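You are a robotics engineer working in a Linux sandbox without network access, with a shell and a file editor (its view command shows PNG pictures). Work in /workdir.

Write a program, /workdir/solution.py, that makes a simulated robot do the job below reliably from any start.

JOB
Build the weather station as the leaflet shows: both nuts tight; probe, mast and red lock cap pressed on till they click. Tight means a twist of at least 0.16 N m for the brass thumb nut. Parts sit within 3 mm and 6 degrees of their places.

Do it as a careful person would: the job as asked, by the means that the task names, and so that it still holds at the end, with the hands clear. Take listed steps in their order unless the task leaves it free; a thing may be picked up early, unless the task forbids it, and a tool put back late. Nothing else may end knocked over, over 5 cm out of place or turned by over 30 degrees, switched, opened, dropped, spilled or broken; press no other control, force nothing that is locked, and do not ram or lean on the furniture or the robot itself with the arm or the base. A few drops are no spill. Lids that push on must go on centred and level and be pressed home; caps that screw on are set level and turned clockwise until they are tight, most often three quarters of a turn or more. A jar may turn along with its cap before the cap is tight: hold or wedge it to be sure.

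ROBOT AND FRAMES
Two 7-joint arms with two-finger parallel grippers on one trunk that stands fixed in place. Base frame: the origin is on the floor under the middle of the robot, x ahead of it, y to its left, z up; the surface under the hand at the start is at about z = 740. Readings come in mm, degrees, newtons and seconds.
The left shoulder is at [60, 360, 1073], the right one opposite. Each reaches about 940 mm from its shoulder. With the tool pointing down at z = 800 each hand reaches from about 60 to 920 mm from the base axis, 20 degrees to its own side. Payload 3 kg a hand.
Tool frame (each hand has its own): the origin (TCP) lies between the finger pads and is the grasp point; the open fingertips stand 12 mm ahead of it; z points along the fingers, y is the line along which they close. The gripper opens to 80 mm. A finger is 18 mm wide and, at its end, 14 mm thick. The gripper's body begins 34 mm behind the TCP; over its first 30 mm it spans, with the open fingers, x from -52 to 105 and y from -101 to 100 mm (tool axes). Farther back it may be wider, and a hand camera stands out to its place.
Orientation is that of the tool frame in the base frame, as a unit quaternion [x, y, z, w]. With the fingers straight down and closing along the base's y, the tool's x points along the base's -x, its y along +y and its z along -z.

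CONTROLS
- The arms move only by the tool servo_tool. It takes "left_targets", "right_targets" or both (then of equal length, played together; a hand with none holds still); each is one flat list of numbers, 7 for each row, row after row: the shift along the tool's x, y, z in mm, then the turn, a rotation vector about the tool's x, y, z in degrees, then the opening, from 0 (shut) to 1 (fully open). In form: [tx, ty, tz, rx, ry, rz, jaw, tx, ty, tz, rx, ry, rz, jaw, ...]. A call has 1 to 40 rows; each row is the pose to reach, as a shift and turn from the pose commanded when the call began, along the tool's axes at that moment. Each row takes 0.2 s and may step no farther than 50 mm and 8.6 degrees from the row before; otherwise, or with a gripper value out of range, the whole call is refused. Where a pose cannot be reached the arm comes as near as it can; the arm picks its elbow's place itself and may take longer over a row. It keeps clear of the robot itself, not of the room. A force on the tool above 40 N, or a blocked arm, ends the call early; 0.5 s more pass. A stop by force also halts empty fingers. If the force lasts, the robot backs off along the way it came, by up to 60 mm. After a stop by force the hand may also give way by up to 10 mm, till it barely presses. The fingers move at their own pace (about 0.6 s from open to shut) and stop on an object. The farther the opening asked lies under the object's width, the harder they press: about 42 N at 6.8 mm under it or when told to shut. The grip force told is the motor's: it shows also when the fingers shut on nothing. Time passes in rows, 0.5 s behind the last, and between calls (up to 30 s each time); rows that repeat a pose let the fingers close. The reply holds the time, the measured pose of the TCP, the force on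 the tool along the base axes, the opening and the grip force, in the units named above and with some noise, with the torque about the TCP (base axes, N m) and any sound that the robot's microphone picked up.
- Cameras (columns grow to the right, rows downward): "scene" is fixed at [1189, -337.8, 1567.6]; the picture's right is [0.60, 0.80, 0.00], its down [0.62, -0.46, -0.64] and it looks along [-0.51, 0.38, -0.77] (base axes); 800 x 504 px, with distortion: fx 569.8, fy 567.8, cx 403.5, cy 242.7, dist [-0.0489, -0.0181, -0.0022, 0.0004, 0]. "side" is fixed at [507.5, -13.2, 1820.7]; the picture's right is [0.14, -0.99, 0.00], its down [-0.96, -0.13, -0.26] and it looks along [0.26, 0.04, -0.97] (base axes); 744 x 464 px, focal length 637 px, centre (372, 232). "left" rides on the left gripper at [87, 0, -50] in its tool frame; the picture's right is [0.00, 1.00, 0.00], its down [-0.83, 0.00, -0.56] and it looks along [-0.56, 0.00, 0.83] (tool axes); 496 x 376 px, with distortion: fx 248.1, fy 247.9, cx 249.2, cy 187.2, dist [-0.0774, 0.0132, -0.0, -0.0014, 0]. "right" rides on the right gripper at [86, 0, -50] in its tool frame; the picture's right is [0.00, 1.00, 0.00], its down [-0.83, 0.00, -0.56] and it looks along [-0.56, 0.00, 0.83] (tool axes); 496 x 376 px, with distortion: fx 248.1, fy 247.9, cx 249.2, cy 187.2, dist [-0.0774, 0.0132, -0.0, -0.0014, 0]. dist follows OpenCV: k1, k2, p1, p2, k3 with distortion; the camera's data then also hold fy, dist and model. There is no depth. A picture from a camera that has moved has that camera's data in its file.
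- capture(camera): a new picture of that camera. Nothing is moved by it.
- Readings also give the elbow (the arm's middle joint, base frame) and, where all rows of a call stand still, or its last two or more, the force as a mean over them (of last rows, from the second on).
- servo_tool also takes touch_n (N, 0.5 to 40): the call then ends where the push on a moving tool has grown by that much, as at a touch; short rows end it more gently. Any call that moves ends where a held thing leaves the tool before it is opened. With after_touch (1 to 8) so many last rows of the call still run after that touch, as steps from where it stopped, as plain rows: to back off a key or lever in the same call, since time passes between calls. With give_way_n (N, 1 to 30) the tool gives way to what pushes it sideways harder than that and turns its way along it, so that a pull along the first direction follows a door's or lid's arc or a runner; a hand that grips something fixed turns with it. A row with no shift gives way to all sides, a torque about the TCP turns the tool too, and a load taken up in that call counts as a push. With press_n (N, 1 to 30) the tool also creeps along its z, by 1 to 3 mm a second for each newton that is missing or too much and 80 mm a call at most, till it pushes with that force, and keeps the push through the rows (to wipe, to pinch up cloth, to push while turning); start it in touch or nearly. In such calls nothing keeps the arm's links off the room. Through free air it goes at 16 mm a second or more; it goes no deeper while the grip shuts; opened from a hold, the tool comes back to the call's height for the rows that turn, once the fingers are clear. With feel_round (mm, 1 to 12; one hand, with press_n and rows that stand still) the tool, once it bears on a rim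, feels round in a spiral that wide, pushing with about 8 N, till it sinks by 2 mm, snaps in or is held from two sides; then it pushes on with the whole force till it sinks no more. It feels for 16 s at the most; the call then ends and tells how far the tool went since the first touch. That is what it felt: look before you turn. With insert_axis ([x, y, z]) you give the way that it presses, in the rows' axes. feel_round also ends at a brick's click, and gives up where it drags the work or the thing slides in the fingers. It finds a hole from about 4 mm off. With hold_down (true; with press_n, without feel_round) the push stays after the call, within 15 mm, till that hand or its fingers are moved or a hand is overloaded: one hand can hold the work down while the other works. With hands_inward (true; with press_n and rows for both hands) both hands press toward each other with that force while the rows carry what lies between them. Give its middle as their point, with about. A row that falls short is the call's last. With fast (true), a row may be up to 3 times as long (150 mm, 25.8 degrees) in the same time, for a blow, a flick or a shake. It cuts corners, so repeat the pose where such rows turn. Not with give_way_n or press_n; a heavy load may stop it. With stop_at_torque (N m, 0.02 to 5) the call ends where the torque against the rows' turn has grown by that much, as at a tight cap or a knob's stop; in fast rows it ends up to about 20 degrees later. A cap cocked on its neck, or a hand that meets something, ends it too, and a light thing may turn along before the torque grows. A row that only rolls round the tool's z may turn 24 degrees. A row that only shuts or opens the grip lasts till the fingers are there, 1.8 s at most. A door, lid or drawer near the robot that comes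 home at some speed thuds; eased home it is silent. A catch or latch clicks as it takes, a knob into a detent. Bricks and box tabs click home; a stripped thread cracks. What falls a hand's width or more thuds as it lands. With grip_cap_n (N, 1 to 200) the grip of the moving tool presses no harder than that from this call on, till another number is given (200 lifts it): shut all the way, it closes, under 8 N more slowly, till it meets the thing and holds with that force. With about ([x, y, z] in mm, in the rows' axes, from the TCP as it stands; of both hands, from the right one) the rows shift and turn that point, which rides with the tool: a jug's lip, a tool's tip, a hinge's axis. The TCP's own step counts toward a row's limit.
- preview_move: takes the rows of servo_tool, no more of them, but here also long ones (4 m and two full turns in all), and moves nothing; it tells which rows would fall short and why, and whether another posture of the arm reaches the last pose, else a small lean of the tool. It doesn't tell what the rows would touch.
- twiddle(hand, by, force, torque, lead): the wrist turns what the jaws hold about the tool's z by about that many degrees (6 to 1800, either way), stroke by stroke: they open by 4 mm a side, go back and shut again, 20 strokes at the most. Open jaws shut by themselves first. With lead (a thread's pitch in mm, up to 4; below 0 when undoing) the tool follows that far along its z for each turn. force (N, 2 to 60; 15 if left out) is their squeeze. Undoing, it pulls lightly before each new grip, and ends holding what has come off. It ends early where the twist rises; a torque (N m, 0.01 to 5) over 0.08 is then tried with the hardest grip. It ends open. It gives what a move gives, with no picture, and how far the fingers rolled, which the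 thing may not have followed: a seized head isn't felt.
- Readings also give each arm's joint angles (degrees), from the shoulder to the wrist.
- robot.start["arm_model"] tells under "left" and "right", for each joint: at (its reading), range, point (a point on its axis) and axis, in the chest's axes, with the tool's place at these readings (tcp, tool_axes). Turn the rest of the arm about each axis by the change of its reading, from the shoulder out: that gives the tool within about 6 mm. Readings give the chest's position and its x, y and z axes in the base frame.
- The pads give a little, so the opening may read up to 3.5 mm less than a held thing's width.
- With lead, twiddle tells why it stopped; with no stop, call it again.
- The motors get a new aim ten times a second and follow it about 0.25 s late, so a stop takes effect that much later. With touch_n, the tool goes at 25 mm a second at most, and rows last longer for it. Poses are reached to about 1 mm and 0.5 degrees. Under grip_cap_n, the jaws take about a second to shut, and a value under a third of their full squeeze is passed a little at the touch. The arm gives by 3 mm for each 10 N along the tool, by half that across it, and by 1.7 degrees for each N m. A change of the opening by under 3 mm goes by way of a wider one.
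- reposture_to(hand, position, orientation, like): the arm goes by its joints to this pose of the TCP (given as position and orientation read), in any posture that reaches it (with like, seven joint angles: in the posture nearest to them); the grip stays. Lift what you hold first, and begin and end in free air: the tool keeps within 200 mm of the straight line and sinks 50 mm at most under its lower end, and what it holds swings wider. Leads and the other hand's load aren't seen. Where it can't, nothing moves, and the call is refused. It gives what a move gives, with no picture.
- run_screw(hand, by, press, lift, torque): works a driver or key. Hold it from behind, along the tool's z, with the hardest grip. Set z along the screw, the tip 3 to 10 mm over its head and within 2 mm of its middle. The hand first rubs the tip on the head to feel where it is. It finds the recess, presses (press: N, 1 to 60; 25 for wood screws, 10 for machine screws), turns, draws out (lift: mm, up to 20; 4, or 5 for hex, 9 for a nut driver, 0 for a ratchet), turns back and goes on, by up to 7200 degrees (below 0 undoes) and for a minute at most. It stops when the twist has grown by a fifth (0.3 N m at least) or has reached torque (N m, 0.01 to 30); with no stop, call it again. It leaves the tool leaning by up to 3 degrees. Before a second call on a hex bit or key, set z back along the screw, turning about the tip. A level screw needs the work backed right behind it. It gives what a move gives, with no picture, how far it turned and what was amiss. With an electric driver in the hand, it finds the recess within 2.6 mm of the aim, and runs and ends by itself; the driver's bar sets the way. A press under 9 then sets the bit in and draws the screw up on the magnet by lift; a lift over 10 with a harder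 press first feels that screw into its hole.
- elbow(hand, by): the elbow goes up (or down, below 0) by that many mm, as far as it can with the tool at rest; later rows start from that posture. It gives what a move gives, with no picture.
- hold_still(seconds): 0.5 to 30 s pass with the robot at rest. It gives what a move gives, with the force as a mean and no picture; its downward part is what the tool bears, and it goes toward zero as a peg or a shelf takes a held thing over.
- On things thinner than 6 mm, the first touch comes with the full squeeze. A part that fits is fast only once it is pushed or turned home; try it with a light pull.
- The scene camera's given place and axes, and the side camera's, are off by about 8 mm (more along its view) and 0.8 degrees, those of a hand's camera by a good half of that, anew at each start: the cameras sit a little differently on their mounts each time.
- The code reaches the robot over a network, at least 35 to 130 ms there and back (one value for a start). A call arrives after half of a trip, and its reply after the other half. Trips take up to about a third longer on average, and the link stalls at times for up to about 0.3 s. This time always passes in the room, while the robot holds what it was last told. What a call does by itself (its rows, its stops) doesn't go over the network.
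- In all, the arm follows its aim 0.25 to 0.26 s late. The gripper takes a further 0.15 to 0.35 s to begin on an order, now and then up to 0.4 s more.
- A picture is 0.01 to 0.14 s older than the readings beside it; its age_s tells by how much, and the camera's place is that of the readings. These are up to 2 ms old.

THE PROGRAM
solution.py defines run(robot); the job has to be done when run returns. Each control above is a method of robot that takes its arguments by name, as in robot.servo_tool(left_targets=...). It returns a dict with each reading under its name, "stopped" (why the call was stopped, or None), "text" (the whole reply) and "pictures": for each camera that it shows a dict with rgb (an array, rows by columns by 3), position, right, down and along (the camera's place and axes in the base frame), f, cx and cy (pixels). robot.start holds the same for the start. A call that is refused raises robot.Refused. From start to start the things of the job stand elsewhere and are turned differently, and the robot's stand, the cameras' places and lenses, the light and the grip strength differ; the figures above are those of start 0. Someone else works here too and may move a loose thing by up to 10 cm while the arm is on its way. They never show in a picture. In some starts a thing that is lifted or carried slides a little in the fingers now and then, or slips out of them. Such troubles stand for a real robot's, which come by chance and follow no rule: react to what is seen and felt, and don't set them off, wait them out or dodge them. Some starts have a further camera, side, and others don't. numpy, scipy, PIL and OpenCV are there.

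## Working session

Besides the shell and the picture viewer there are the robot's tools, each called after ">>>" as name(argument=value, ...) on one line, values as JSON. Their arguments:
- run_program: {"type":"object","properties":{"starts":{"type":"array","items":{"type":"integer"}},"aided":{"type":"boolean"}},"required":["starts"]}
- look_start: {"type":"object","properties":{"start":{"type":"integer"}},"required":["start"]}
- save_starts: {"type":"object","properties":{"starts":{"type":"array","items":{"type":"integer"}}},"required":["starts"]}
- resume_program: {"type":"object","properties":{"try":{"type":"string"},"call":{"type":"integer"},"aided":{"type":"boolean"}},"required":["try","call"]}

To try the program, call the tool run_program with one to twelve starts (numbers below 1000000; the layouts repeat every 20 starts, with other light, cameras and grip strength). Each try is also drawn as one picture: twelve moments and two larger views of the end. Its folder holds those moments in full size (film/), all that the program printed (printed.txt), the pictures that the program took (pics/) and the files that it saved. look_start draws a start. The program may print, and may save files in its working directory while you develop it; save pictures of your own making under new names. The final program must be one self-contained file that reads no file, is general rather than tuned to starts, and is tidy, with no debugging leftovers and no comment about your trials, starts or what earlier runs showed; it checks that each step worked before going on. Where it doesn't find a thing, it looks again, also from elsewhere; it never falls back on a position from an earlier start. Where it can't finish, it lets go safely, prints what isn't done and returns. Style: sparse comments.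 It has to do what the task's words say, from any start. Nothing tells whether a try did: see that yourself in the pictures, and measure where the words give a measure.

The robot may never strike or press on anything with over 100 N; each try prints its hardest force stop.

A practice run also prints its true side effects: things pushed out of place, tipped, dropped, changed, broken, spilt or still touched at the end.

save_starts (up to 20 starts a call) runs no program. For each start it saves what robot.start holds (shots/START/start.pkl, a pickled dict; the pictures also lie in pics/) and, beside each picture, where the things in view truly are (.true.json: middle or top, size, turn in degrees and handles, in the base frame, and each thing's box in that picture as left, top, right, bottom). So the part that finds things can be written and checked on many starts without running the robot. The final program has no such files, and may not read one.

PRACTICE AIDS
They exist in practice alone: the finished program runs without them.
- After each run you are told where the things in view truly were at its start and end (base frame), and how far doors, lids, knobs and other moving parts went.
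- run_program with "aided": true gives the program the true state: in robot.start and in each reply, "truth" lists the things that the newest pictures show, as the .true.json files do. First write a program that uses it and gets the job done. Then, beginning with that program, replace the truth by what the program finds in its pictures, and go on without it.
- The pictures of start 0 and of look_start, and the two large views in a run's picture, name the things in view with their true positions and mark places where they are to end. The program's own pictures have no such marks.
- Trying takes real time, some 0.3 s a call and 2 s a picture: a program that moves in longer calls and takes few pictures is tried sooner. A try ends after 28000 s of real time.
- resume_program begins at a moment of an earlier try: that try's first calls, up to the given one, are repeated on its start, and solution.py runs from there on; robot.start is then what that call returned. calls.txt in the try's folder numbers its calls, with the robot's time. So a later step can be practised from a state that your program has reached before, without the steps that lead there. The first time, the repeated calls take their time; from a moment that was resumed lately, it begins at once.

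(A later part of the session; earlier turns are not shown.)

>>> run_program(starts=[0,3,4,6,7,8,9,11], aided=true)

```text
start 0: the program ran to its end; ended at 1330 s after 614 calls; force stops 0; side effects: wx cup1 is still touched; picture: runs/024_start0/film.png
truly, at the start (base frame, mm): station foot middle [789.0, 39.0, 818.0], turned -90.0 degrees; louvre plate middle [668.0, 213.0, 757.0], turned -90.0 degrees; louvre plate middle [758.0, 214.0, 757.0], turned -90.0 degrees; louvre plate middle [848.0, 214.0, 757.0], turned -90.0 degrees; louvre plate middle [667.0, 378.0, 757.0], turned -90.0 degrees; louvre plate middle [757.0, 379.0, 757.0], turned -90.0 degrees; shield roof middle [847.0, 379.0, 755.0], turned -90.0 degrees; rotor bearing middle [765.0, -86.0, 758.0], turned -90.0 degrees; rotor hub middle [761.0, -161.0, 755.0], turned -90.0 degrees; wind cup middle [679.0, -291.0, 773.0], turned -90.0 degrees; wind cup middle [764.0, -291.0, 773.0], turned -90.0 degrees; wind cup middle [849.0, -290.0, 773.0], turned -90.0 degrees; humidity probe middle [845.0, -86.0, 779.0], turned -90.0 degrees; brass thumb nut middle [669.0, 73.0, 755.0], turned -90.0 degrees; brass thumb nut middle [669.0, 3.0, 755.0], turned -90.0 degrees; rotor mast middle [845.0, -151.0, 791.0], turned -90.0 degrees
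truly, at the end (base frame, mm): station foot middle [776.0, 83.0, 818.0], turned -84.0 degrees; louvre plate middle [776.0, 82.0, 804.0], turned -84.0 degrees; louvre plate middle [776.0, 82.0, 787.0], turned -84.0 degrees; louvre plate middle [776.0, 82.0, 821.0], turned -84.0 degrees; louvre plate middle [776.0, 83.0, 855.0], turned -84.0 degrees; louvre plate middle [776.0, 82.0, 838.0], turned -84.0 degrees; shield roof middle [776.0, 83.0, 870.0], turned -84.0 degrees; rotor bearing middle [776.0, 83.0, 921.0], turned -154.0 degrees; rotor hub middle [776.0, 83.0, 930.0], turned -85.0 degrees; wind cup middle [813.0, 113.0, 941.0], turned 35.0 degrees; wind cup middle [575.0, -341.0, 1002.0], turned -1.0 degrees; wind cup middle [732.0, 101.0, 940.0], turned 156.0 degrees; humidity probe middle [776.0, 83.0, 793.0], turned -69.0 degrees; brass thumb nut middle [771.0, 125.0, 882.0], turned -143.0 degrees; brass thumb nut middle [780.0, 41.0, 882.0], turned -122.0 degrees; rotor mast middle [776.0, 83.0, 905.0], turned -70.0 degrees
Trying again: the plate slipped out of the fingers
Trying again: the nut slipped out of the fingers
Trying again: the cup slipped out of the fingers
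Trying again: the right hand was stopped on its way
Stopped: there is no room to put the cup down
While standing clear: there is no room to put the cup down
While standing clear: there is no room to put the cup down
Not done: 1 x cup, 1 x cap

start 3: the program ran to its end; ended at 1710 s after 747 calls; force stops 0; side effects: none; picture: runs/024_start3/film.png
truly, at the start (base frame, mm): station foot middle [784.0, 49.0, 818.0], turned -91.0 degrees; louvre plate middle [666.0, 225.0, 757.0], turned -91.0 degrees; louvre plate middle [756.0, 224.0, 757.0], turned -91.0 degrees; louvre plate middle [846.0, 223.0, 757.0], turned -91.0 degrees; louvre plate middle [668.0, 390.0, 757.0], turned -91.0 degrees; louvre plate middle [758.0, 389.0, 757.0], turned -91.0 degrees; shield roof middle [848.0, 388.0, 755.0], turned -91.0 degrees; rotor bearing middle [757.0, -76.0, 758.0], turned -91.0 degrees; rotor hub middle [751.0, -151.0, 755.0], turned -91.0 degrees; wind cup middle [668.0, -279.0, 773.0], turned -91.0 degrees; wind cup middle [753.0, -280.0, 773.0], turned -91.0 degrees; wind cup middle [838.0, -281.0, 773.0], turned -91.0 degrees; humidity probe middle [837.0, -77.0, 779.0], turned -91.0 degrees; brass thumb nut middle [664.0, 85.0, 755.0], turned -91.0 degrees; brass thumb nut middle [663.0, 15.0, 755.0], turned -91.0 degrees; rotor mast middle [836.0, -142.0, 791.0], turned -91.0 degrees
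truly, at the end (base frame, mm): station foot middle [752.0, 51.0, 818.0], turned -91.0 degrees; louvre plate middle [752.0, 52.0, 821.0], turned -91.0 degrees; louvre plate middle [753.0, 52.0, 787.0], turned -91.0 degrees; louvre plate middle [752.0, 51.0, 804.0], turned -91.0 degrees; louvre plate middle [752.0, 52.0, 855.0], turned -91.0 degrees; louvre plate middle [752.0, 52.0, 838.0], turned -91.0 degrees; shield roof middle [752.0, 52.0, 870.0], turned -91.0 degrees; rotor bearing middle [752.0, 52.0, 921.0], turned -106.0 degrees; rotor hub middle [752.0, 52.0, 930.0], turned 27.0 degrees; wind cup middle [668.0, -279.0, 773.0], turned -91.0 degrees; wind cup middle [710.0, 76.0, 938.0], turned 147.0 degrees; wind cup middle [858.0, -23.0, 756.0], turned -177.0 degrees; humidity probe middle [752.0, 51.0, 793.0], turned -76.0 degrees; brass thumb nut middle [753.0, 93.0, 882.0], turned -125.0 degrees; brass thumb nut middle [752.0, 9.0, 882.0], turned -175.0 degrees; rotor mast middle [752.0, 52.0, 905.0], turned -119.0 degrees
Trying again: the plate slipped out of the fingers
Trying again: the plate slipped out of the fingers
Trying again: the mast slipped out of the fingers
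Trying again: the hub slipped out of the fingers
Trying again: the cup slipped out of the fingers
Stopped: a cup is lost
Not done: 2 x cup, 1 x cap

start 4: the program ran to its end; ended at 1290 s after 585 calls; force stops 0; side effects: none; picture: runs/024_start4/film.png
truly, at the start (base frame, mm): station foot middle [785.0, 40.0, 818.0], turned -90.0 degrees; louvre plate middle [665.0, 215.0, 757.0], turned -90.0 degrees; louvre plate middle [755.0, 215.0, 757.0], turned -90.0 degrees; louvre plate middle [845.0, 215.0, 757.0], turned -90.0 degrees; louvre plate middle [665.0, 380.0, 757.0], turned -90.0 degrees; louvre plate middle [755.0, 380.0, 757.0], turned -90.0 degrees; shield roof middle [845.0, 380.0, 755.0], turned -90.0 degrees; rotor bearing middle [760.0, -85.0, 758.0], turned -90.0 degrees; rotor hub middle [755.0, -160.0, 755.0], turned -90.0 degrees; wind cup middle [673.0, -289.0, 773.0], turned -90.0 degrees; wind cup middle [758.0, -289.0, 773.0], turned -90.0 degrees; wind cup middle [843.0, -289.0, 773.0], turned -90.0 degrees; humidity probe middle [840.0, -85.0, 779.0], turned -90.0 degrees; brass thumb nut middle [665.0, 75.0, 755.0], turned -90.0 degrees; brass thumb nut middle [665.0, 5.0, 755.0], turned -90.0 degrees; rotor mast middle [840.0, -150.0, 791.0], turned -90.0 degrees
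truly, at the end (base frame, mm): station foot middle [755.0, 40.0, 818.0], turned -89.0 degrees; louvre plate middle [756.0, 40.0, 821.0], turned -89.0 degrees; louvre plate middle [755.0, 40.0, 787.0], turned -89.0 degrees; louvre plate middle [755.0, 40.0, 804.0], turned -89.0 degrees; louvre plate middle [755.0, 41.0, 855.0], turned -89.0 degrees; louvre plate middle [755.0, 40.0, 838.0], turned -89.0 degrees; shield roof middle [755.0, 41.0, 870.0], turned -89.0 degrees; rotor bearing middle [760.0, -85.0, 758.0], turned -90.0 degrees; rotor hub middle [755.0, -160.0, 755.0], turned -90.0 degrees; wind cup middle [673.0, -289.0, 773.0], turned -90.0 degrees; wind cup middle [758.0, -289.0, 773.0], turned -90.0 degrees; wind cup middle [843.0, -289.0, 773.0], turned -90.0 degrees; humidity probe middle [755.0, 40.0, 793.0], turned -75.0 degrees; brass thumb nut middle [700.0, 85.0, 755.0], turned -160.0 degrees; brass thumb nut middle [754.0, 82.0, 882.0], turned -154.0 degrees; rotor mast middle [840.0, -150.0, 791.0], turned -90.0 degrees
Trying again: the plate slipped out of the fingers
Trying again: the plate slipped out of the fingers
Trying again: the plate slipped out of the fingers
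Trying again: the nut slipped out of the fingers
Trying again: the nut is not between the fingers
Trying again: the nut is not between the fingers
Trying again: the nut is not where it was
Trying again: the nut is not where it was
Trying again: the nut is not where it was
Trying again: the nut is not where it was
Trying again: the nut is not where it was
Trying again: the nut is not where it was
Stopped: there is no way to grip the nut
Not done: 1 x hub, 3 x cup, 1 x cap, 1 x bearing, 1 x mast, 1 x nut

start 6: the program ran to its end; ended at 1427 s after 663 calls; force stops 0; side effects: none; picture: runs/024_start6/film.png
truly, at the start (base frame, mm): station foot middle [787.0, 52.0, 818.0], turned -91.0 degrees; louvre plate middle [669.0, 228.0, 757.0], turned -91.0 degrees; louvre plate middle [759.0, 227.0, 757.0], turned -91.0 degrees; louvre plate middle [849.0, 226.0, 757.0], turned -91.0 degrees; louvre plate middle [671.0, 393.0, 757.0], turned -91.0 degrees; louvre plate middle [761.0, 392.0, 757.0], turned -91.0 degrees; shield roof middle [851.0, 391.0, 755.0], turned -91.0 degrees; rotor bearing middle [761.0, -73.0, 758.0], turned -91.0 degrees; rotor hub middle [755.0, -148.0, 755.0], turned -91.0 degrees; wind cup middle [671.0, -276.0, 773.0], turned -91.0 degrees; wind cup middle [756.0, -277.0, 773.0], turned -91.0 degrees; wind cup middle [841.0, -278.0, 773.0], turned -91.0 degrees; humidity probe middle [841.0, -74.0, 779.0], turned -91.0 degrees; brass thumb nut middle [667.0, 88.0, 755.0], turned -91.0 degrees; brass thumb nut middle [667.0, 18.0, 755.0], turned -91.0 degrees; rotor mast middle [840.0, -139.0, 791.0], turned -91.0 degrees
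truly, at the end (base frame, mm): station foot middle [755.0, 53.0, 818.0], turned -93.0 degrees; louvre plate middle [755.0, 53.0, 821.0], turned -93.0 degrees; louvre plate middle [755.0, 54.0, 787.0], turned -94.0 degrees; louvre plate middle [755.0, 52.0, 804.0], turned -93.0 degrees; louvre plate middle [755.0, 53.0, 855.0], turned -93.0 degrees; louvre plate middle [755.0, 53.0, 838.0], turned -93.0 degrees; shield roof middle [755.0, 53.0, 870.0], turned -93.0 degrees; rotor bearing middle [755.0, 53.0, 920.0], turned -108.0 degrees; rotor hub middle [755.0, 53.0, 930.0], turned -95.0 degrees; wind cup middle [797.0, 76.0, 942.0], turned 25.0 degrees; wind cup middle [715.0, 78.0, 942.0], turned 145.0 degrees; wind cup middle [754.0, 6.0, 942.0], turned -95.0 degrees; humidity probe middle [755.0, 53.0, 793.0], turned -77.0 degrees; brass thumb nut middle [757.0, 95.0, 882.0], turned -166.0 degrees; brass thumb nut middle [753.0, 11.0, 882.0], turned 139.0 degrees; rotor mast middle [755.0, 53.0, 905.0], turned -78.0 degrees
Trying again: the nut slipped out of the fingers
Trying again: the nut slipped out of the fingers
Trying again: the cup slipped out of the fingers
Trying again: the cap slipped out of the fingers
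The weather station is built.

start 7: the program ran to its end; ended at 1021 s after 483 calls; force stops 0; side effects: none; picture: runs/024_start7/film.png
truly, at the start (base frame, mm): station foot middle [785.0, 40.0, 818.0], turned -90.0 degrees; louvre plate middle [665.0, 215.0, 757.0], turned -90.0 degrees; louvre plate middle [755.0, 215.0, 757.0], turned -90.0 degrees; louvre plate middle [845.0, 215.0, 757.0], turned -90.0 degrees; louvre plate middle [665.0, 380.0, 757.0], turned -90.0 degrees; louvre plate middle [755.0, 380.0, 757.0], turned -90.0 degrees; shield roof middle [845.0, 380.0, 755.0], turned -90.0 degrees; rotor bearing middle [760.0, -85.0, 758.0], turned -90.0 degrees; rotor hub middle [755.0, -160.0, 755.0], turned -90.0 degrees; wind cup middle [673.0, -289.0, 773.0], turned -90.0 degrees; wind cup middle [758.0, -289.0, 773.0], turned -90.0 degrees; wind cup middle [843.0, -289.0, 773.0], turned -90.0 degrees; humidity probe middle [840.0, -85.0, 779.0], turned -90.0 degrees; brass thumb nut middle [665.0, 75.0, 755.0], turned -90.0 degrees; brass thumb nut middle [665.0, 5.0, 755.0], turned -90.0 degrees; rotor mast middle [840.0, -150.0, 791.0], turned -90.0 degrees
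truly, at the end (base frame, mm): station foot middle [757.0, 49.0, 818.0], turned -85.0 degrees; louvre plate middle [757.0, 49.0, 804.0], turned -85.0 degrees; louvre plate middle [757.0, 49.0, 787.0], turned -85.0 degrees; louvre plate middle [757.0, 49.0, 821.0], turned -85.0 degrees; louvre plate middle [757.0, 49.0, 855.0], turned -85.0 degrees; louvre plate middle [757.0, 49.0, 838.0], turned -85.0 degrees; shield roof middle [757.0, 50.0, 870.0], turned -85.0 degrees; rotor bearing middle [761.0, -85.0, 758.0], turned -90.0 degrees; rotor hub middle [755.0, -160.0, 755.0], turned -90.0 degrees; wind cup middle [673.0, -289.0, 773.0], turned -90.0 degrees; wind cup middle [758.0, -289.0, 773.0], turned -90.0 degrees; wind cup middle [843.0, -289.0, 773.0], turned -90.0 degrees; humidity probe middle [757.0, 49.0, 793.0], turned -69.0 degrees; brass thumb nut middle [753.0, 91.0, 882.0], turned -94.0 degrees; brass thumb nut middle [761.0, 7.0, 882.0], turned -100.0 degrees; rotor mast middle [757.0, 50.0, 905.0], turned -86.0 degrees
Trying again: the nut slipped out of the fingers
Trying again: the bearing slipped out of the fingers
Stopped: there is no way to grip the bearing
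Not done: 1 x hub, 3 x cup, 1 x cap, 1 x bearing

start 8: the program ran to its end; ended at 249 s after 91 calls; force stops 0; side effects: none; picture: runs/024_start8/film.png
truly, at the start (base frame, mm): station foot middle [788.0, 54.0, 818.0], turned -90.0 degrees; louvre plate middle [669.0, 230.0, 757.0], turned -90.0 degrees; louvre plate middle [759.0, 229.0, 757.0], turned -90.0 degrees; louvre plate middle [849.0, 228.0, 757.0], turned -90.0 degrees; louvre plate middle [670.0, 395.0, 757.0], turned -90.0 degrees; louvre plate middle [760.0, 394.0, 757.0], turned -90.0 degrees; shield roof middle [850.0, 393.0, 755.0], turned -90.0 degrees; rotor bearing middle [762.0, -71.0, 758.0], turned -90.0 degrees; rotor hub middle [756.0, -146.0, 755.0], turned -90.0 degrees; wind cup middle [673.0, -275.0, 773.0], turned -90.0 degrees; wind cup middle [758.0, -276.0, 773.0], turned -90.0 degrees; wind cup middle [843.0, -276.0, 773.0], turned -90.0 degrees; humidity probe middle [842.0, -72.0, 779.0], turned -90.0 degrees; brass thumb nut middle [668.0, 90.0, 755.0], turned -90.0 degrees; brass thumb nut middle [667.0, 20.0, 755.0], turned -90.0 degrees; rotor mast middle [841.0, -137.0, 791.0], turned -90.0 degrees
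truly, at the end (base frame, mm): station foot middle [760.0, 55.0, 818.0], turned -91.0 degrees; louvre plate middle [669.0, 230.0, 757.0], turned -90.0 degrees; louvre plate middle [759.0, 229.0, 757.0], turned -90.0 degrees; louvre plate middle [849.0, 228.0, 757.0], turned -90.0 degrees; louvre plate middle [670.0, 395.0, 757.0], turned -90.0 degrees; louvre plate middle [760.0, 394.0, 757.0], turned -90.0 degrees; shield roof middle [850.0, 393.0, 755.0], turned -90.0 degrees; rotor bearing middle [762.0, -71.0, 758.0], turned -90.0 degrees; rotor hub middle [756.0, -146.0, 755.0], turned -90.0 degrees; wind cup middle [673.0, -275.0, 773.0], turned -90.0 degrees; wind cup middle [758.0, -275.0, 773.0], turned -90.0 degrees; wind cup middle [843.0, -276.0, 773.0], turned -90.0 degrees; humidity probe middle [789.0, 63.0, 774.0], turned -65.0 degrees; brass thumb nut middle [668.0, 90.0, 755.0], turned -90.0 degrees; brass thumb nut middle [667.0, 20.0, 755.0], turned -90.0 degrees; rotor mast middle [841.0, -137.0, 791.0], turned -90.0 degrees
Trying again: the probe slipped out of the fingers
Stopped: there is no way to grip the probe
Not done: 1 x roof, 5 x plate, 1 x hub, 3 x cup, 1 x cap, 1 x bearing, 1 x probe, 1 x mast, 2 x nut

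start 9: the program ran to its end; ended at 443 s after 174 calls; force stops 0; side effects: none; picture: runs/024_start9/film.png
truly, at the start (base frame, mm): station foot middle [785.0, 40.0, 818.0], turned -90.0 degrees; louvre plate middle [665.0, 215.0, 757.0], turned -90.0 degrees; louvre plate middle [755.0, 215.0, 757.0], turned -90.0 degrees; louvre plate middle [845.0, 215.0, 757.0], turned -90.0 degrees; louvre plate middle [665.0, 380.0, 757.0], turned -90.0 degrees; louvre plate middle [755.0, 380.0, 757.0], turned -90.0 degrees; shield roof middle [845.0, 380.0, 755.0], turned -90.0 degrees; rotor bearing middle [760.0, -85.0, 758.0], turned -90.0 degrees; rotor hub middle [755.0, -160.0, 755.0], turned -90.0 degrees; wind cup middle [673.0, -289.0, 773.0], turned -90.0 degrees; wind cup middle [758.0, -289.0, 773.0], turned -90.0 degrees; wind cup middle [843.0, -289.0, 773.0], turned -90.0 degrees; humidity probe middle [840.0, -85.0, 779.0], turned -90.0 degrees; brass thumb nut middle [665.0, 75.0, 755.0], turned -90.0 degrees; brass thumb nut middle [665.0, 5.0, 755.0], turned -90.0 degrees; rotor mast middle [840.0, -150.0, 791.0], turned -90.0 degrees
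truly, at the end (base frame, mm): station foot middle [755.0, 40.0, 818.0], turned -90.0 degrees; louvre plate middle [665.0, 215.0, 757.0], turned -90.0 degrees; louvre plate middle [755.0, 215.0, 757.0], turned -90.0 degrees; louvre plate middle [845.0, 215.0, 757.0], turned -90.0 degrees; louvre plate middle [665.0, 380.0, 757.0], turned -90.0 degrees; louvre plate middle [755.0, 380.0, 757.0], turned -90.0 degrees; shield roof middle [845.0, 380.0, 755.0], turned -90.0 degrees; rotor bearing middle [760.0, -85.0, 758.0], turned -90.0 degrees; rotor hub middle [755.0, -160.0, 755.0], turned -90.0 degrees; wind cup middle [673.0, -289.0, 773.0], turned -90.0 degrees; wind cup middle [758.0, -289.0, 773.0], turned -90.0 degrees; wind cup middle [843.0, -289.0, 773.0], turned -90.0 degrees; humidity probe middle [840.0, -85.0, 779.0], turned -90.0 degrees; brass thumb nut middle [665.0, 75.0, 755.0], turned -90.0 degrees; brass thumb nut middle [665.0, 5.0, 755.0], turned -90.0 degrees; rotor mast middle [840.0, -150.0, 791.0], turned -90.0 degrees
Trying again: the probe slipped out of the fingers
Stopped: a probe is lost
Not done: 1 x roof, 5 x plate, 1 x hub, 3 x cup, 1 x cap, 1 x bearing, 1 x probe, 1 x mast, 2 x nut

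start 11: the program ran to its end; ended at 1261 s after 621 calls; force stops 0; side effects: none; picture: runs/024_start11/film.png
truly, at the start (base frame, mm): station foot middle [784.0, 30.0, 818.0], turned -91.0 degrees; louvre plate middle [666.0, 206.0, 757.0], turned -91.0 degrees; louvre plate middle [756.0, 205.0, 757.0], turned -91.0 degrees; louvre plate middle [846.0, 204.0, 757.0], turned -91.0 degrees; louvre plate middle [667.0, 371.0, 757.0], turned -91.0 degrees; louvre plate middle [757.0, 370.0, 757.0], turned -91.0 degrees; shield roof middle [847.0, 369.0, 755.0], turned -91.0 degrees; rotor bearing middle [757.0, -95.0, 758.0], turned -91.0 degrees; rotor hub middle [751.0, -170.0, 755.0], turned -91.0 degrees; wind cup middle [668.0, -298.0, 773.0], turned -91.0 degrees; wind cup middle [753.0, -299.0, 773.0], turned -91.0 degrees; wind cup middle [838.0, -300.0, 773.0], turned -91.0 degrees; humidity probe middle [837.0, -96.0, 779.0], turned -91.0 degrees; brass thumb nut middle [664.0, 66.0, 755.0], turned -91.0 degrees; brass thumb nut middle [663.0, -4.0, 755.0], turned -91.0 degrees; rotor mast middle [836.0, -161.0, 791.0], turned -91.0 degrees
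truly, at the end (base frame, mm): station foot middle [753.0, 32.0, 818.0], turned -90.0 degrees; louvre plate middle [753.0, 31.0, 821.0], turned -90.0 degrees; louvre plate middle [753.0, 32.0, 787.0], turned -90.0 degrees; louvre plate middle [752.0, 32.0, 804.0], turned -90.0 degrees; louvre plate middle [752.0, 31.0, 855.0], turned -91.0 degrees; louvre plate middle [752.0, 32.0, 838.0], turned -90.0 degrees; shield roof middle [753.0, 32.0, 870.0], turned -90.0 degrees; rotor bearing middle [753.0, 32.0, 920.0], turned -104.0 degrees; rotor hub middle [753.0, 32.0, 930.0], turned -89.0 degrees; wind cup middle [757.0, -15.0, 942.0], turned -89.0 degrees; wind cup middle [711.0, 53.0, 942.0], turned 151.0 degrees; wind cup middle [793.0, 59.0, 942.0], turned 31.0 degrees; humidity probe middle [753.0, 32.0, 793.0], turned -75.0 degrees; brass thumb nut middle [753.0, 74.0, 882.0], turned -155.0 degrees; brass thumb nut middle [753.0, -10.0, 882.0], turned -130.0 degrees; rotor mast middle [753.0, 32.0, 905.0], turned -163.0 degrees
Trying again: the nut slipped out of the fingers
Trying again: the mast slipped out of the fingers
The weather station is built.
```

```bash
cd /workdir; for s in 0 3; do echo "#### $s"; awk '/^DROP cup/{p=1} p' runs/024_start$s/log.txt | grep -v "^  pic\|^$\|^    try\|^    starts" | cut -c1-190 | grep -v "^  [0-9.]* [lr] [0-9]*  \[.*el-\?[0-9]*$" | head -70; done
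```

```text
#### 0
DROP cup [758.47 -66.81 850.27]
TROUBLE the cup slipped out of the fingers
  1130.7 r 0 elbow=0.14 [757.1 -61.7 873.5] e[-0.7 0.4 -0.7] r0.3 F[-0.2 -0.3 0.0] Mz-0.02 op8.2 el-227 right hand out of reach, approached as far as the arm can: row 1
  1142.5 r 0 elbow=0.14 [715.3 -54.1 895.6] e[-0.4 0.1 -0.2] r0.2 F[-1.0 0.5 -0.3] Mz0.02 op80.2 el-223 right hand out of reach, approached as far as the arm can: row 1
track foot 13 [(0.53), (0.53)] [0.98 0.22 0.  ] -0.30
track hub 1 [0, 0] [0. 0. 0.] 0.00
track cap 1 [(0.68), (0.68)] [0.11 0.55 0.  ] 0.00
search cup [733.84 -75.54 749.89] 0.43 [ 711.54 -164.34  757.22]
close cup 0.40 [ 711.93 -164.27  757.34] [-0.95  0.32 -0.  ]
=== plan cup [ 846.54 -261.18  767.89] 2 plan
direct right lean 30 lift 2.97 yaw 180 180 release 0 cost 59.10
track cup 1 [(0.57), (0.57)] [-0.04 -0.44  0.  ] 0.13
  1216.2 r 3 touch=8 [846.0 -264.2 786.5] e[-0.4 0.7 1.5] r0.4 F[-0.5 0.1 0.1] Mz0.03 op28.0 el-391
hold [ 6.08  0.   16.24] planned [ 5.6   0.   16.43]
  1223.2 r 0 elbow=0.08 [832.1 -201.3 813.8] e[1.6 -1.0 0.2] r0.3 F[-0.4 0.2 0.7] Mz-0.01 op11.2 el-335 right hand out of reach, approached as far as the arm can: row 1
  1231.1 r 0 elbow=0.27 [778.0 15.1 968.6] e[1.0 0.1 -1.0] r0.2 F[0.2 -0.5 -0.7] Mz0.01 op11.2 el-184 right hand out of reach, approached as far as the arm can: row 1
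check_hold [(0.48), (0.43), (0.35)] [-0.43 -0.42 -0.54] [0. 0. 0.]
track foot 13 [(0.44), (0.45)] [-1.19  0.46  0.  ] 0.00
track hub 1 [(0.44), (0.43)] [ 1.29 -1.03  0.  ] 0.00
rotor 0.44 [776.9   82.67 924.33] [ 0.07 -0.19 57.3 ] 120.20
height 12.50 off [-0.28 -0.04] False
  1237.8 r 3 touch=4 [758.0 91.6 963.7] e[0.1 0.6 10.5] r0.5 F[0.5 0.2 0.8] Mz0.02 op11.2 el-138 #2: TOUCH
height 10.90 off [-0.21 -0.03] False
  1240.8 r 5 press=8 feel_=3 [756.2 92.3 953.2] e[-1.7 1.3 -10.5] r0.9 F[-0.3 0.3 2.4] Mz0.00 op11.2 el-134 went: [-1.5, -0.4, -9.9] #5: SANK
height 0.40 off [-1.81  0.66] False
height 0.40 off [-1.81  0.66] False
track foot 14 [(0.44), (0.44)] [-0.56  0.58  0.  ] -0.16
track hub 2 [(0.42), (0.46)] [ 1.33 -0.8   0.  ] 0.00
rotor 0.47 [777.23  82.41 924.6 ] [-4.45  1.77 57.1 ] 119.70
placed cup 0.54 [ 0.89 -0.04 -0.43] 5.20 -0.10
DONE cup
=== plan cup [ 675.96 -262.13  767.89] 2 plan
direct right lean -24 lift 4.53 yaw 180 180 release 0 cost 47.95
  1249.5 r 0 elbow=0.19 [742.3 30.2 1002.1] e[-0.2 0.0 -1.1] r0.3 F[-0.1 0.1 -0.6] Mz0.00 op28.0 el-179 right hand out of reach, approached as far as the arm can: row 1
track cup 1 [(0.43), (0.32)] [ 0.37  0.74 -0.  ] 0.07
  1258.7 r 3 touch=8 [675.7 -258.5 785.6] e[-0.8 0.6 -2.0] r0.1 F[0.7 0.8 -0.5] Mz-0.03 op28.0 el-271
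hold [-4.95 -0.   18.29] planned [-4.95 -0.   18.51]
  1271.1 r 0 elbow=0.11 [760.3 3.4 963.3] e[-0.3 -0.3 0.6] r0.2 F[0.7 0.1 -0.2] Mz0.01 op10.7 el-246 right hand out of reach, approached as far as the arm can: row 1
check_hold [(0.5), (0.46), (0.34)] [-0.19 -0.1  -0.15] [ 0. -0. -0.]
track foot 14 [(0.41), (0.4)] [ 0.87 -0.63  0.  ] 0.00
track hub 2 [(0.5), (0.48)] [-0.97  0.33 -0.  ] 0.00
rotor 0.53 [776.36  82.02 924.83] [-5.38  2.85 56.98] 119.90
height 12.90 off [0.51 0.09] False
  1281.9 r 3 touch=4 [787.9 91.3 955.7] e[0.1 -0.7 0.6] r0.2 F[-0.6 -0.7 0.4] Mz-0.01 op10.7 el-224
height -0.60 off [ 0.41 -0.01] False
height -0.60 off [ 0.41 -0.01] False
height -0.60 off [ 0.41 -0.01] False
track foot 15 [(0.46), (0.46)] [ 0.05 -0.26  0.  ] 0.14
track hub 3 [(0.5), (0.5)] [-0.17 -0.06  0.  ] 0.00
rotor 0.50 [775.9   81.96 924.74] [ 0.1   4.32 57.14] 119.70
placed cup 0.54 [-0.26 -0.03 -0.45] 4.40 0.10
DONE cup
=== plan cup [ 709.21 -194.37  756.54] 90 plan
handover right cost 33.60 gap 14.52 at [694.52 -51.82 899.89] [ 0.69  0.72 -0.  ] [-0.01 -0.12 -0.99]
  1291.7 r 0 elbow=0.27 [787.3 92.1 1005.9] e[-0.5 0.1 0.8] r0.2 F[0.1 0.2 -0.2] Mz0.01 op19.1 el-224 right hand out of reach, approached as far as the arm can: row 1
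track cup 1 [(0.49), (0.49)] [ 0.19  0.32 -0.  ] 0.21
  1302.8 r 3 touch=8 [717.2 -146.2 772.1] e[-1.0 -0.2 1.2] r0.3 F[0.4 -0.2 0.3] Mz0.01 op51.1 el-222
hold [42.47 -7.   27.07] planned [41.87 -7.   27.28]
  1313.5 r 8  [709.4 -101.6 851.6] e[-0.6 13.2 4.9] r5.6 F[0.2 0.0 -0.6] Mz0.03 op33.6 el-445 the right forearm leant on something, up to 61 N #8: the arm was blocked
TROUBLE the right hand was stopped on its way
  1321.7 r 0 elbow=0.45 [709.3 -101.3 851.8] e[-0.1 0.3 0.2] r0.2 F[-0.1 0.0 0.0] Mz-0.02 op33.6 el-366 right hand out of reach, approached as far as the arm can: row 1
  1325.7 r 0 elbow=0.21 [668.3 -181.8 852.1] e[-1.3 -0.7 0.5] r0.1 F[1.3 -0.4 0.2] Mz0.00 op33.6 el-361 right hand out of reach, approached as far as the arm can: row 1
#### 3
DROP cup [790.44 -51.25 923.45]
TROUBLE the cup slipped out of the fingers
track foot 14 [(0.46), (0.47)] [0.86 0.13 0.  ] -0.23
track hub 2 [(0.54), (0.53)] [ 0.65  0.78 -0.  ] 0.00
rotor 0.55 [753.67  54.28 922.81] [-4.16  3.05 57.07] -0.50
search cup [816.69 -40.94 748.61] 0.39 [858.22 -22.81 756.16]
close cup 0.23 [820.5  -44.75 773.1 ] [-0.46  0.68 -0.57]
  1346.1 l 0 elbow=0.24 [740.9 44.8 1045.9] e[-0.2 -0.3 0.8] r0.4 F[-0.5 0.2 0.4] Mz-0.01 op80.1 el224 left hand out of reach, approached as far as the arm can: row 1
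track foot 14 [(0.39), (0.39)] [-0.35  0.06  0.  ] 0.23
track hub 2 [(0.34), (0.43)] [-0.16 -2.21  0.  ] -1.70
rotor 0.45 [753.08  52.01 923.22] [-4.69  3.48 57.  ] -2.20
search cup [751.85  51.44 946.57] 0.34 [858.36 -23.   755.73]
threaded 0.00 [753.18  36.21 948.49] 6.48
  1379.5 l 0 elbow=0.3 [745.2 38.0 1046.1] e[0.4 -0.2 1.0] r0.5 F[0.6 -0.9 0.4] Mz0.00 op80.1 el217 left hand out of reach, approached as far as the arm can: row 1
close cup 0.16 [849.8  -43.99 761.2 ] [-0.39 -0.89  0.22]
track foot 14 [(0.47), (0.47)] [-0.14  0.01  0.  ] -0.01
track hub 2 [(0.36), (0.36)] [ 0.82 -0.63  0.  ] 0.00
rotor 0.39 [753.71  51.34 923.28] [-4.67  3.66 56.99] -2.10
search cup [838.49  47.98 748.61] 0.08 [720.    60.37 774.82]
track foot 14 [(0.57), (0.57)] [ 0.57 -0.7   0.  ] -0.53
track hub 2 [0, 0] [0. 0. 0.] 0.00
search cup [ 835.82 -172.01  748.61] 0.42 [857.47 -23.28 756.34]
close cup 0.16 [848.27 -44.21 764.38] [-0.4  -0.88  0.26]
  1484.3 l 0 elbow=0.13 [634.8 33.5 932.7] e[-0.2 0.1 1.2] r0.4 F[0.8 0.6 0.1] Mz0.01 op80.1 el224 left hand out of reach, approached as far as the arm can: row 1
track foot 14 [(0.54), (0.54)] [-0.77  0.72  0.  ] 0.31
track hub 2 [(0.44), (0.49)] [-1.16  1.23  0.  ] 0.00
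rotor 0.54 [752.32  52.04 923.47] [-5.26  2.4  57.01] -2.60
search cup [658.51  50.16 748.61] 0.00 None
track foot 14 [(0.69), (0.69)] [ 0.31 -0.66  0.  ] -0.05
track hub 2 [0, 0] [0. 0. 0.] 0.00
track cap 1 [(0.72), (0.72)] [ 0.36 -0.16  0.  ] 0.00
track cup 1 [(0.31), (0.45)] [ 2.86  0.43 -0.  ] -3.43
search cup [ 655.83 -169.82  748.61] 0.00 None
  1564.3 l 0 elbow=0.17 [817.2 266.0 902.7] e[-0.0 0.5 0.6] r0.4 F[-0.4 0.7 -0.9] Mz-0.04 op80.1 el305 left hand out of reach, approached as far as the arm can: row 1
  1567.5 l 0 elbow=0.29 [823.1 235.7 902.5] e[0.1 0.4 0.4] r0.4 F[-0.2 0.9 -0.4] Mz0.00 op80.1 el280 left hand out of reach, approached as far as the arm can: row 1
track foot 14 [(0.57), (0.56)] [0.49 0.18 0.  ] 0.19
track hub 2 [0, 0] [0. 0. 0.] 0.00
search cup [841.17 267.96 748.61] 0.00 None
  1588.0 l 0 elbow=0.27 [823.4 235.3 881.0] e[0.4 0.0 0.8] r0.4 F[-0.1 -0.2 -0.4] Mz-0.01 op80.1 el281 left hand out of reach, approached as far as the arm can: row 1
track foot 14 [(0.53), (0.53)] [-0.13  0.52  0.  ] -0.27
track hub 2 [0, 0] [0. 0. 0.] 0.00
search cup [661.18 270.15 748.61] 0.00 None
  1626.2 r 0 elbow=0.26 [835.2 -412.2 883.9] e[-0.5 -0.3 1.1] r0.2 F[0.2 0.7 0.2] Mz-0.02 op80.0 el-341 right hand out of reach, approached as far as the arm can: row 1
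  1629.5 r 0 elbow=0.24 [821.3 -402.3 881.7] e[0.9 0.6 -1.1] r0.6 F[0.1 -0.3 0.2] Mz0.01 op80.0 el-347 right hand out of reach, approached as far as the arm can: row 1
  1632.4 r 0 elbow=0.28 [816.7 -399.2 882.7] e[1.3 0.2 0.0] r0.5 F[0.9 -0.5 1.2] Mz-0.03 op80.0 el-346 right hand out of reach, approached as far as the arm can: row 1
  1635.8 r 0 elbow=0.25 [813.8 -369.8 881.5] e[-0.0 0.3 -1.2] r0.4 F[-0.3 -0.7 -0.2] Mz-0.01 op80.0 el-333 right hand out of reach, approached as far as the arm can: row 1
search cup [ 833.15 -391.99  748.61] 0.03 [ 671.07 -262.75  777.37]
  1653.3 r 0 elbow=0.26 [812.8 -358.9 878.0] e[-0.4 0.2 -0.6] r0.3 F[-0.7 -0.5 0.2] Mz-0.01 op80.0 el-325 right hand out of reach, approached as far as the arm can: row 1
search cup [ 653.16 -389.8   748.61] 0.00 None
  1692.2 l 0 elbow=0.13 [791.8 433.2 1021.3] e[-2.7 -0.6 1.3] r0.3 F[-0.2 0.6 -0.6] Mz0.00 op80.1 el368 left hand out of reach, approached as far as the arm can: row 1
search cup [843.84 487.94 748.61] 0.00 None
search cup [663.86 490.13 748.61] 0.00 None
```

```bash
cd /workdir; cat dev/ov.py; sed -n 1,80p dev/h.py
```

```text
# ov.py scale run:n ... : overlays
exec(open('/workdir/dev/h.py').read())
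sc=float(sys.argv[1]); ims=[]
for a in sys.argv[2:]:
    run,n=a.split(':')[:2]; v,s=state(run,int(n)); mode=a.split(':')[2] if a.count(':')>1 else 'b'
    ps=s['built']+s['held']+(s['loose'] if 'l' in mode else [])
    if 'n' in mode: ims.append(cv2.resize((255*(v.raw[...,::-1]/255.)**0.7).astype(np.uint8),None,fx=sc,fy=sc,interpolation=cv2.INTER_CUBIC)); continue
    ims.append(draw(v,ps,ps+s['holders'],sc,25,full='f' in mode,gamma=0.75))
sheet(ims)
import os; os.environ["OMP_NUM_THREADS"]=os.environ["OPENBLAS_NUM_THREADS"]="1"
import sys,json,glob,pickle,os,time
import numpy as np,cv2
np.set_printoptions(precision=2,suppress=True,linewidth=200)
for _f in sorted(glob.glob('/workdir/src/*.py')): exec(compile(open(_f).read(),_f,'exec'))
def loadpic(f):
    d=json.load(open(f[:-4]+'.json')); d['rgb']=cv2.imread(f)[...,::-1].copy(); return d
def start(i): return pickle.load(open(f'/workdir/shots/{i%20}/start.pkl','rb'))
def truth(i):
    out=[]
    for f in sorted(glob.glob(f'/workdir/shots/{i%20}/pics/*.true.json')):
        for t in json.load(open(f))['things']:
            if not any(t['name']==o['name'] and t['centre']==o['centre'] for o in out): out.append(t)
    return out
KIND={'station foot':('foot',69.5),'louvre plate':('plate',8),'shield roof':('roof',6),'rotor bearing':('bearing',3),'rotor hub':('hub',6),'wind cup':('cup',6),'humidity probe':('probe',16),'brass thumb nut':('nut',6),'rotor mast':('mast',30),'lock cap':('cap',12)}
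def true_parts(i):
    out=[]
    for t in truth(i):
        if t['name'] not in KIND: continue
        k,h=KIND[t['name']]; T=at(*t['centre'],t['yaw'])@at(0,0,-h)
        if k=='foot': T[2,3]=749
        if k=='cup': T=T@at(-29,-3,0)@frame(turn=(0,2,0))
        out.append(Part(k,T))
    return out
def cams(i):
    s=start(i); out={}
    for h in ('left','right'):
        T=frame(s[h+'_position']); T[:3,:3]=Rotation.from_quat(s[h+'_orientation']).as_matrix()
        out[h]=Camera(inv(T)@camera_pose(s['pictures'][h]))
    return out
def views(run,cam,opening=80):
    out={}
    for f in sorted(glob.glob(f'/workdir/runs/{run}/pics/*.png')):
        n=os.path.basename(f)[:-4]; h=n.split('_')[1]
        if h in cam:
            p=loadpic(f); v=View(p,cam[h],camera_pose(p)@inv(cam[h].mount),opening); v.raw=p['rgb']; v.hand=h; v.name=n; out[n]=v
    return out
def draw(v,parts,things=(),sc=4,pad=12,full=False,gamma=0.6,extra=None):
    P=[v.outline(p,things)[0] for p in parts]+([extra] if extra is not None else [])
    uv=v.project(np.vstack(P))
    if full or len(uv)==0: lo,hi=np.zeros(2,int),v.size
    else: lo=np.maximum(uv.min(0)-pad,0).astype(int); hi=np.minimum(uv.max(0)+pad,v.size).astype(int)
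    im=cv2.resize(v.raw[lo[1]:hi[1],lo[0]:hi[0],::-1],None,fx=sc,fy=sc,interpolation=cv2.INTER_CUBIC)
    im=(255*(im/255.)**gamma).astype(np.uint8)
    for p in (uv-lo+.5)*sc-.5: cv2.circle(im,tuple(np.round(p*16).astype(int).tolist()),int(10+2*sc),(0,255,0),-1,cv2.LINE_AA,4)
    return im
def sheet(ims,out='/tmp/a.png',W=1600):
    x=y=h=0; pos=[]
    for i in ims:
        if x+i.shape[1]>W: x=0;y+=h+2;h=0
        pos.append((x,y)); x+=i.shape[1]+2; h=max(h,i.shape[0])
    o=np.zeros((y+h,max(p[0]+i.shape[1] for p,i in zip(pos,ims)),3),np.uint8)
    for (x,y),i in zip(pos,ims): o[y:y+i.shape[0],x:x+i.shape[1]]=i
    cv2.imwrite(out,o)
def cal0():
    X=pickle.load(open('/workdir/dev/X.pkl','rb')); c=cams(0)
    for h in c: c[h].correct(np.array([X[h+str(i)] for i in range(6)]+[0.5,0.5,0]))
    return c
KIT=[('foot',0,0)]+[('plate',-175,y) for y in (-120,-30,60)]+[('plate',-340,y) for y in (-120,-30)]+[('roof',-340,60),('nut',-35,-120),('nut',35,-120),('probe',125,55),('mast',190,55),('bearing',125,-25),('hub',200,-30),('cap',150,-120)]+[('cup',300,y) for y in (-115,-30,55)]
def kit_parts(i):
    T=[p for p in true_parts(i) if p.kind!='cup']; F=[p for p in T if p.kind=='foot'][0].pose
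    A=np.array([min(([x,y,0] for k,x,y in KIT if k==p.kind),key=lambda q:norm(moved(F,np.array(q,float))[:2]-p.position[:2])) for p in T],float); B=np.array([p.position for p in T])
    x=least_squares(lambda x:(moved(at(x[0],x[1],0,x[2]),A)-B)[:,:2].ravel(),[*F[:2,3],yaw_of(F)]).x
    return [Part(k,at(x[0],x[1],749,x[2])@at(a,b,HOLDER_HEIGHT.get(k,0))@frame(turn=(0,2*(k=='cup'),0))) for k,a,b in KIT]
def state(run,n):
    s=pickle.load(open(f'/workdir/runs/{run}/state{n:03d}.pkl','rb'))
    fs=[f for f in sorted(glob.glob(f'/workdir/runs/{run}/pics/*.png'),key=lambda f:int(os.path.basename(f).split('_')[0])) if int(os.path.basename(f).split('_')[0])>0 and 'scene' not in f and 'side' not in f]
    p=loadpic(fs[n-1]); c=Camera(s['mount']); c.correct(s['fix']); c.grey=s['grey']
    v=View(p,c,s['given']@inv(s['mount']),s['opening']); v.raw=p['rgb']; v.file=fs[n-1]
    s['built']=[Part(*x) for x in s['built']]; s['loose']=[Part(*x) for x in s['loose']]; s['holders']=[Part('holder',T,HOLDERS[k]) for k,T in s['holders']]
    s['held']=[Part(s['load'][0],v.tool@s['load'][1])] if s['load'] else []
    return v,s
```

```bash
cd /workdir; grep -A22 "^handover" runs/024_start0/log.txt | cut -c1-200; echo; for s in 3 4 7 8 9; do echo "#### $s"; grep -n "^DROP\|^search\|^close\|^threaded\|^TROUBLE\|^aside" runs/024_start$s/log.txt | cut -c1-150 | tail -22;  done
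```

```text
handover right cost 33.60 gap 14.52 at [694.52 -51.82 899.89] [ 0.69  0.72 -0.  ] [-0.01 -0.12 -0.99]
  1291.7 r 0 elbow=0.27 [787.3 92.1 1005.9] e[-0.5 0.1 0.8] r0.2 F[0.1 0.2 -0.2] Mz0.01 op19.1 el-224 right hand out of reach, approached as far as the arm can: row 1
  1293.9 r 8  [759.6 -2.6 1005.1] e[-0.1 0.8 -0.0] r0.3 F[0.2 -0.2 0.0] Mz0.02 op51.1 el-241
  1296.1 r 8  [732.0 -99.2 1005.2] e[0.3 -0.3 0.1] r0.2 F[0.5 0.0 0.2] Mz-0.03 op51.1 el-244
  1298.3 r 8  [716.3 -146.5 891.6] e[-1.4 0.1 0.3] r0.2 F[0.6 -0.1 0.0] Mz0.02 op51.1 el-231
  1300.0 r 5  [716.1 -147.7 813.3] e[-1.6 -1.1 -2.1] r0.2 F[0.8 -0.9 0.9] Mz-0.01 op51.1 el-226
  pic 87 right drift 0.80
track cup 1 [(0.49), (0.49)] [ 0.19  0.32 -0.  ] 0.21
  1302.8 r 3 touch=8 [717.2 -146.2 772.1] e[-1.0 -0.2 1.2] r0.3 F[0.4 -0.2 0.3] Mz0.01 op51.1 el-222
  1303.8 r 2  [717.9 -145.6 771.4] e[-0.8 0.4 1.9] r0.3 F[-0.2 0.3 0.0] Mz0.01 op51.1 el-224
  1304.8 r 2  [718.7 -146.1 770.1] e[0.1 0.5 1.4] r0.3 F[-0.3 0.4 0.4] Mz0.02 op51.1 el-225
  1306.4 r 3  [718.7 -146.0 770.1] e[0.1 0.6 1.4] r0.3 F[0.7 0.1 1.3] Mz-0.02 op33.6 el-225
hold [42.47 -7.   27.07] planned [41.87 -7.   27.28]
  1307.8 r 4  [719.1 -145.6 799.3] e[0.5 1.0 0.6] r0.3 F[0.1 0.2 -0.7] Mz-0.02 op33.6 el-227
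  1310.4 r 8  [715.3 -130.4 835.0] e[1.0 0.3 0.3] r0.3 F[-0.1 0.7 -0.1] Mz-0.01 op33.6 el-262
  1313.5 r 8  [709.4 -101.6 851.6] e[-0.6 13.2 4.9] r5.6 F[0.2 0.0 -0.6] Mz0.03 op33.6 el-445 the right forearm leant on something, up to 61 N #8: the arm was blocked
TROUBLE the right hand was stopped on its way
  1314.7 r 3  [709.4 -101.5 851.6] e[0.0 0.1 0.0] r0.0 F[-0.6 -0.2 -0.2] Mz0.00 op33.6 el-445
  1316.1 r 3  [709.4 -101.5 851.6] e[0.0 0.1 0.0] r0.0 F[0.1 0.0 0.2] Mz0.00 op33.6 el-445
  1317.5 r 3  [709.4 -101.6 851.6] e[0.0 0.0 0.0] r0.0 F[-0.5 -0.9 -0.5] Mz-0.02 op33.6 el-445
  1319.4 l 2  [589.9 338.7 1019.1] e[-0.1 -1.3 -0.9] r0.4 F[-0.1 -0.3 0.7] Mz0.00 op29.7 el356
  1321.7 r 0 elbow=0.45 [709.3 -101.3 851.8] e[-0.1 0.3 0.2] r0.2 F[-0.1 0.0 0.0] Mz-0.02 op33.6 el-366 right hand out of reach, approached as far as the arm can: row 1
  1322.9 r 3  [668.2 -181.0 851.9] e[-1.4 0.1 0.3] r0.2 F[-0.5 0.6 0.3] Mz-0.02 op33.6 el-414

#### 3
887:DROP hub [751.53 -97.4  865.22]
889:TROUBLE the hub slipped out of the fingers
911:search hub [750.96 -91.22 748.61] 0.57 [ 750.04 -106.88  757.34]
932:close hub 0.64 [ 749.91 -106.85  757.78] [ 0.01 -0.13  0.99]
1013:DROP cup [790.44 -51.25 923.45]
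1015:TROUBLE the cup slipped out of the fingers
1036:search cup [816.69 -40.94 748.61] 0.39 [858.22 -22.81 756.16]
1048:close cup 0.23 [820.5  -44.75 773.1 ] [-0.46  0.68 -0.57]
1073:search cup [751.85  51.44 946.57] 0.34 [858.36 -23.   755.73]
1074:threaded 0.00 [753.18  36.21 948.49] 6.48
1090:close cup 0.16 [849.8  -43.99 761.2 ] [-0.39 -0.89  0.22]
1108:search cup [838.49  47.98 748.61] 0.08 [720.    60.37 774.82]
1132:search cup [ 835.82 -172.01  748.61] 0.42 [857.47 -23.28 756.34]
1145:close cup 0.16 [848.27 -44.21 764.38] [-0.4  -0.88  0.26]
1170:search cup [658.51  50.16 748.61] 0.00 None
1196:search cup [ 655.83 -169.82  748.61] 0.00 None
1223:search cup [841.17 267.96 748.61] 0.00 None
1246:search cup [661.18 270.15 748.61] 0.00 None
1266:search cup [ 833.15 -391.99  748.61] 0.03 [ 671.07 -262.75  777.37]
1287:search cup [ 653.16 -389.8   748.61] 0.00 None
1302:search cup [843.84 487.94 748.61] 0.00 None
1306:search cup [663.86 490.13 748.61] 0.00 None
#### 4
802:close nut 0.34 [917.92 140.28 750.76] [ 0.69 -0.    0.72]
815:TROUBLE the nut is not where it was
833:search nut [917.92 140.28 748.38] 0.51 [919.41 135.25 751.7 ]
846:close nut 0.33 [916.52 137.96 752.72] [0.78 0.07 0.62]
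857:TROUBLE the nut is not where it was
877:search nut [916.52 137.96 748.38] 0.39 [918.61 141.82 751.23]
889:close nut 0.41 [914.87 147.57 753.01] [0.7  0.03 0.72]
901:TROUBLE the nut is not where it was
919:search nut [914.87 147.57 748.38] 0.36 [886.22 266.74 759.34]
935:close nut 0.41 [924.41 225.2  749.8 ] [ 0.72 -0.01  0.69]
949:TROUBLE the nut is not where it was
965:search nut [924.41 225.2  748.38] 0.57 [917.21 144.91 754.47]
977:close nut 0.54 [920.43 128.27 751.49] [0.69 0.   0.73]
988:TROUBLE the nut is not where it was
1008:search nut [920.43 128.27 748.38] 0.54 [917.65 130.14 753.86]
1020:close nut 0.00 None None
1046:search nut [755.68  40.28 887.73] 0.46 [924.76 125.05 750.3 ]
1047:threaded 0.00 [757.61  -0.97 881.7 ] 1.69
1063:close nut 0.39 [919.87 128.05 750.45] [0.6  0.01 0.8 ]
1075:TROUBLE the nut is not where it was
1097:search nut [919.87 128.05 748.38] 0.53 [918.28   1.71 752.11]
1109:close nut 0.57 [919.69   3.55 751.05] [ 0.69 -0.01  0.72]
#### 7
468:DROP nut [680.72   4.91 854.54]
470:TROUBLE the nut slipped out of the fingers
494:search nut [758.65  50.43 888.21] 0.64 [678.08   5.79 756.14]
495:threaded 0.00 [764.76   9.8  882.73] 3.22
515:close nut 0.61 [678.43   5.05 755.87] [-0.04 -0.    1.  ]
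706:DROP bearing [758.94 -85.28 841.22]
708:TROUBLE the bearing slipped out of the fingers
731:search bearing [760.5  -84.92 749.11] 0.23 [704.54   5.95 758.13]
750:close bearing 0.40 [704.97  17.67 758.27] [0.89 0.07 0.45]
#### 8
105:DROP probe [755.41  55.28 848.71]
107:TROUBLE the probe slipped out of the fingers
135:search probe [759.44  55.22 760.17] 0.34 [789.34  63.29 771.91]
136:threaded 0.00 [759.33  55.38 775.74] 1.96
154:close probe 0.43 [789.36  63.08 771.85] [ 0.95  0.23 -0.23]
#### 9
101:DROP probe [835.88 -83.57 832.27]
103:TROUBLE the probe slipped out of the fingers
116:search probe [839.92 -85.05 749.08] 0.00 None
142:search probe [754.54  40.02 761.08] 0.00 None
143:threaded 0.00 [754.03  39.85 777.77] 2.70
162:search probe [ 839.78 -180.63  749.08] 0.00 None
173:search probe [839.89  39.37 749.08] 0.00 None
194:search probe [ 659.78 -180.54  749.08] 0.00 None
216:search probe [659.89  39.46 749.08] 0.00 None
231:search probe [ 839.67 -400.63  749.08] 0.00 None
254:search probe [840.   259.37 749.08] 0.00 None
268:search probe [ 659.67 -400.54  749.08] 0.00 None
287:search probe [660.   259.46 749.08] 0.00 None
293:search probe [840.11 479.37 749.08] 0.00 None
302:search probe [660.11 479.46 749.08] 0.00 None
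```

```bash
cd /workdir; python3 - <<'E'
import cv2,glob,numpy as np
for s in (3,4,7,8,9):
    fs=sorted(glob.glob(f'runs/024_start{s}/film/*')); print(s,len(fs),fs[-3:])
E
grep -n "^DROP nut" -A200 runs/024_start4/log.txt | grep "DROP\|search\|close\|TROUBLE\|direct\|aside\|handover\|=== \|track nut" | cut -c1-160 | head -40
```

```text
3 12 ['runs/024_start3/film/09_1227s.png', 'runs/024_start3/film/10_1459s.png', 'runs/024_start3/film/11_1710s.png']
4 12 ['runs/024_start4/film/09_968s.png', 'runs/024_start4/film/10_1133s.png', 'runs/024_start4/film/11_1290s.png']
7 12 ['runs/024_start7/film/09_729s.png', 'runs/024_start7/film/10_968s.png', 'runs/024_start7/film/11_1021s.png']
8 12 ['runs/024_start8/film/09_169s.png', 'runs/024_start8/film/10_206s.png', 'runs/024_start8/film/11_249s.png']
9 12 ['runs/024_start9/film/09_309s.png', 'runs/024_start9/film/10_363s.png', 'runs/024_start9/film/11_443s.png']
518:DROP nut [753.03  81.95 924.16]
520-TROUBLE the nut slipped out of the fingers
532-track nut 1 [(0.64), (0.64)] [ 0.43 -0.19  0.  ] 0.00
543-search nut [754.62  39.41 874.94] 0.62 [687.76  91.52 752.85]
564-close nut 0.33 [686.4   90.37 757.13] [-0.2   0.3   0.93]
566-=== plan nut [665.19   5.1  748.38] 0 plan
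567-direct left lean 0 lift 0.00 yaw 90 60 release 0 cost 5.98
571-track nut 1 [(0.62), (0.62)] [-0.22 -0.21  0.  ] 0.00
695-=== plan nut [687.72  88.35 750.93] 21 plan
697-=== plan nut [687.72  88.35 750.93] 21 aside
698-direct left lean 0 lift 0.00 yaw 0 45 release 0 cost 12.49
699-aside left 23.70 [641.33 212.84 752.43]
703-track nut 1 [(0.2), (0.38)] [-6.29  5.48 -0.  ] 3.86
707-TROUBLE the nut is not between the fingers
```

```bash
cd /workdir; python3 - <<'E'
import cv2,glob,numpy as np
ims=[]
for s in (3,4,7,8,9):
    f=sorted(glob.glob(f'runs/024_start{s}/film/*'))[-1]; im=cv2.imread(f); print(im.shape); ims.append(im)
h,w=ims[0].shape[:2]
ims=[cv2.resize(i[int(h*.3):,int(w*.2):int(w*.85)],None,fx=1.0*800/w,fy=1.0*800/w,interpolation=cv2.INTER_CUBIC) for i in ims]
ims.append(np.zeros_like(ims[0]))
cv2.imwrite('/tmp/a.png',np.vstack([np.hstack(ims[:3]),np.hstack(ims[3:])]))
E
```

```text
(400, 640, 3)
(400, 640, 3)
(400, 640, 3)
(400, 640, 3)
(400, 640, 3)
```

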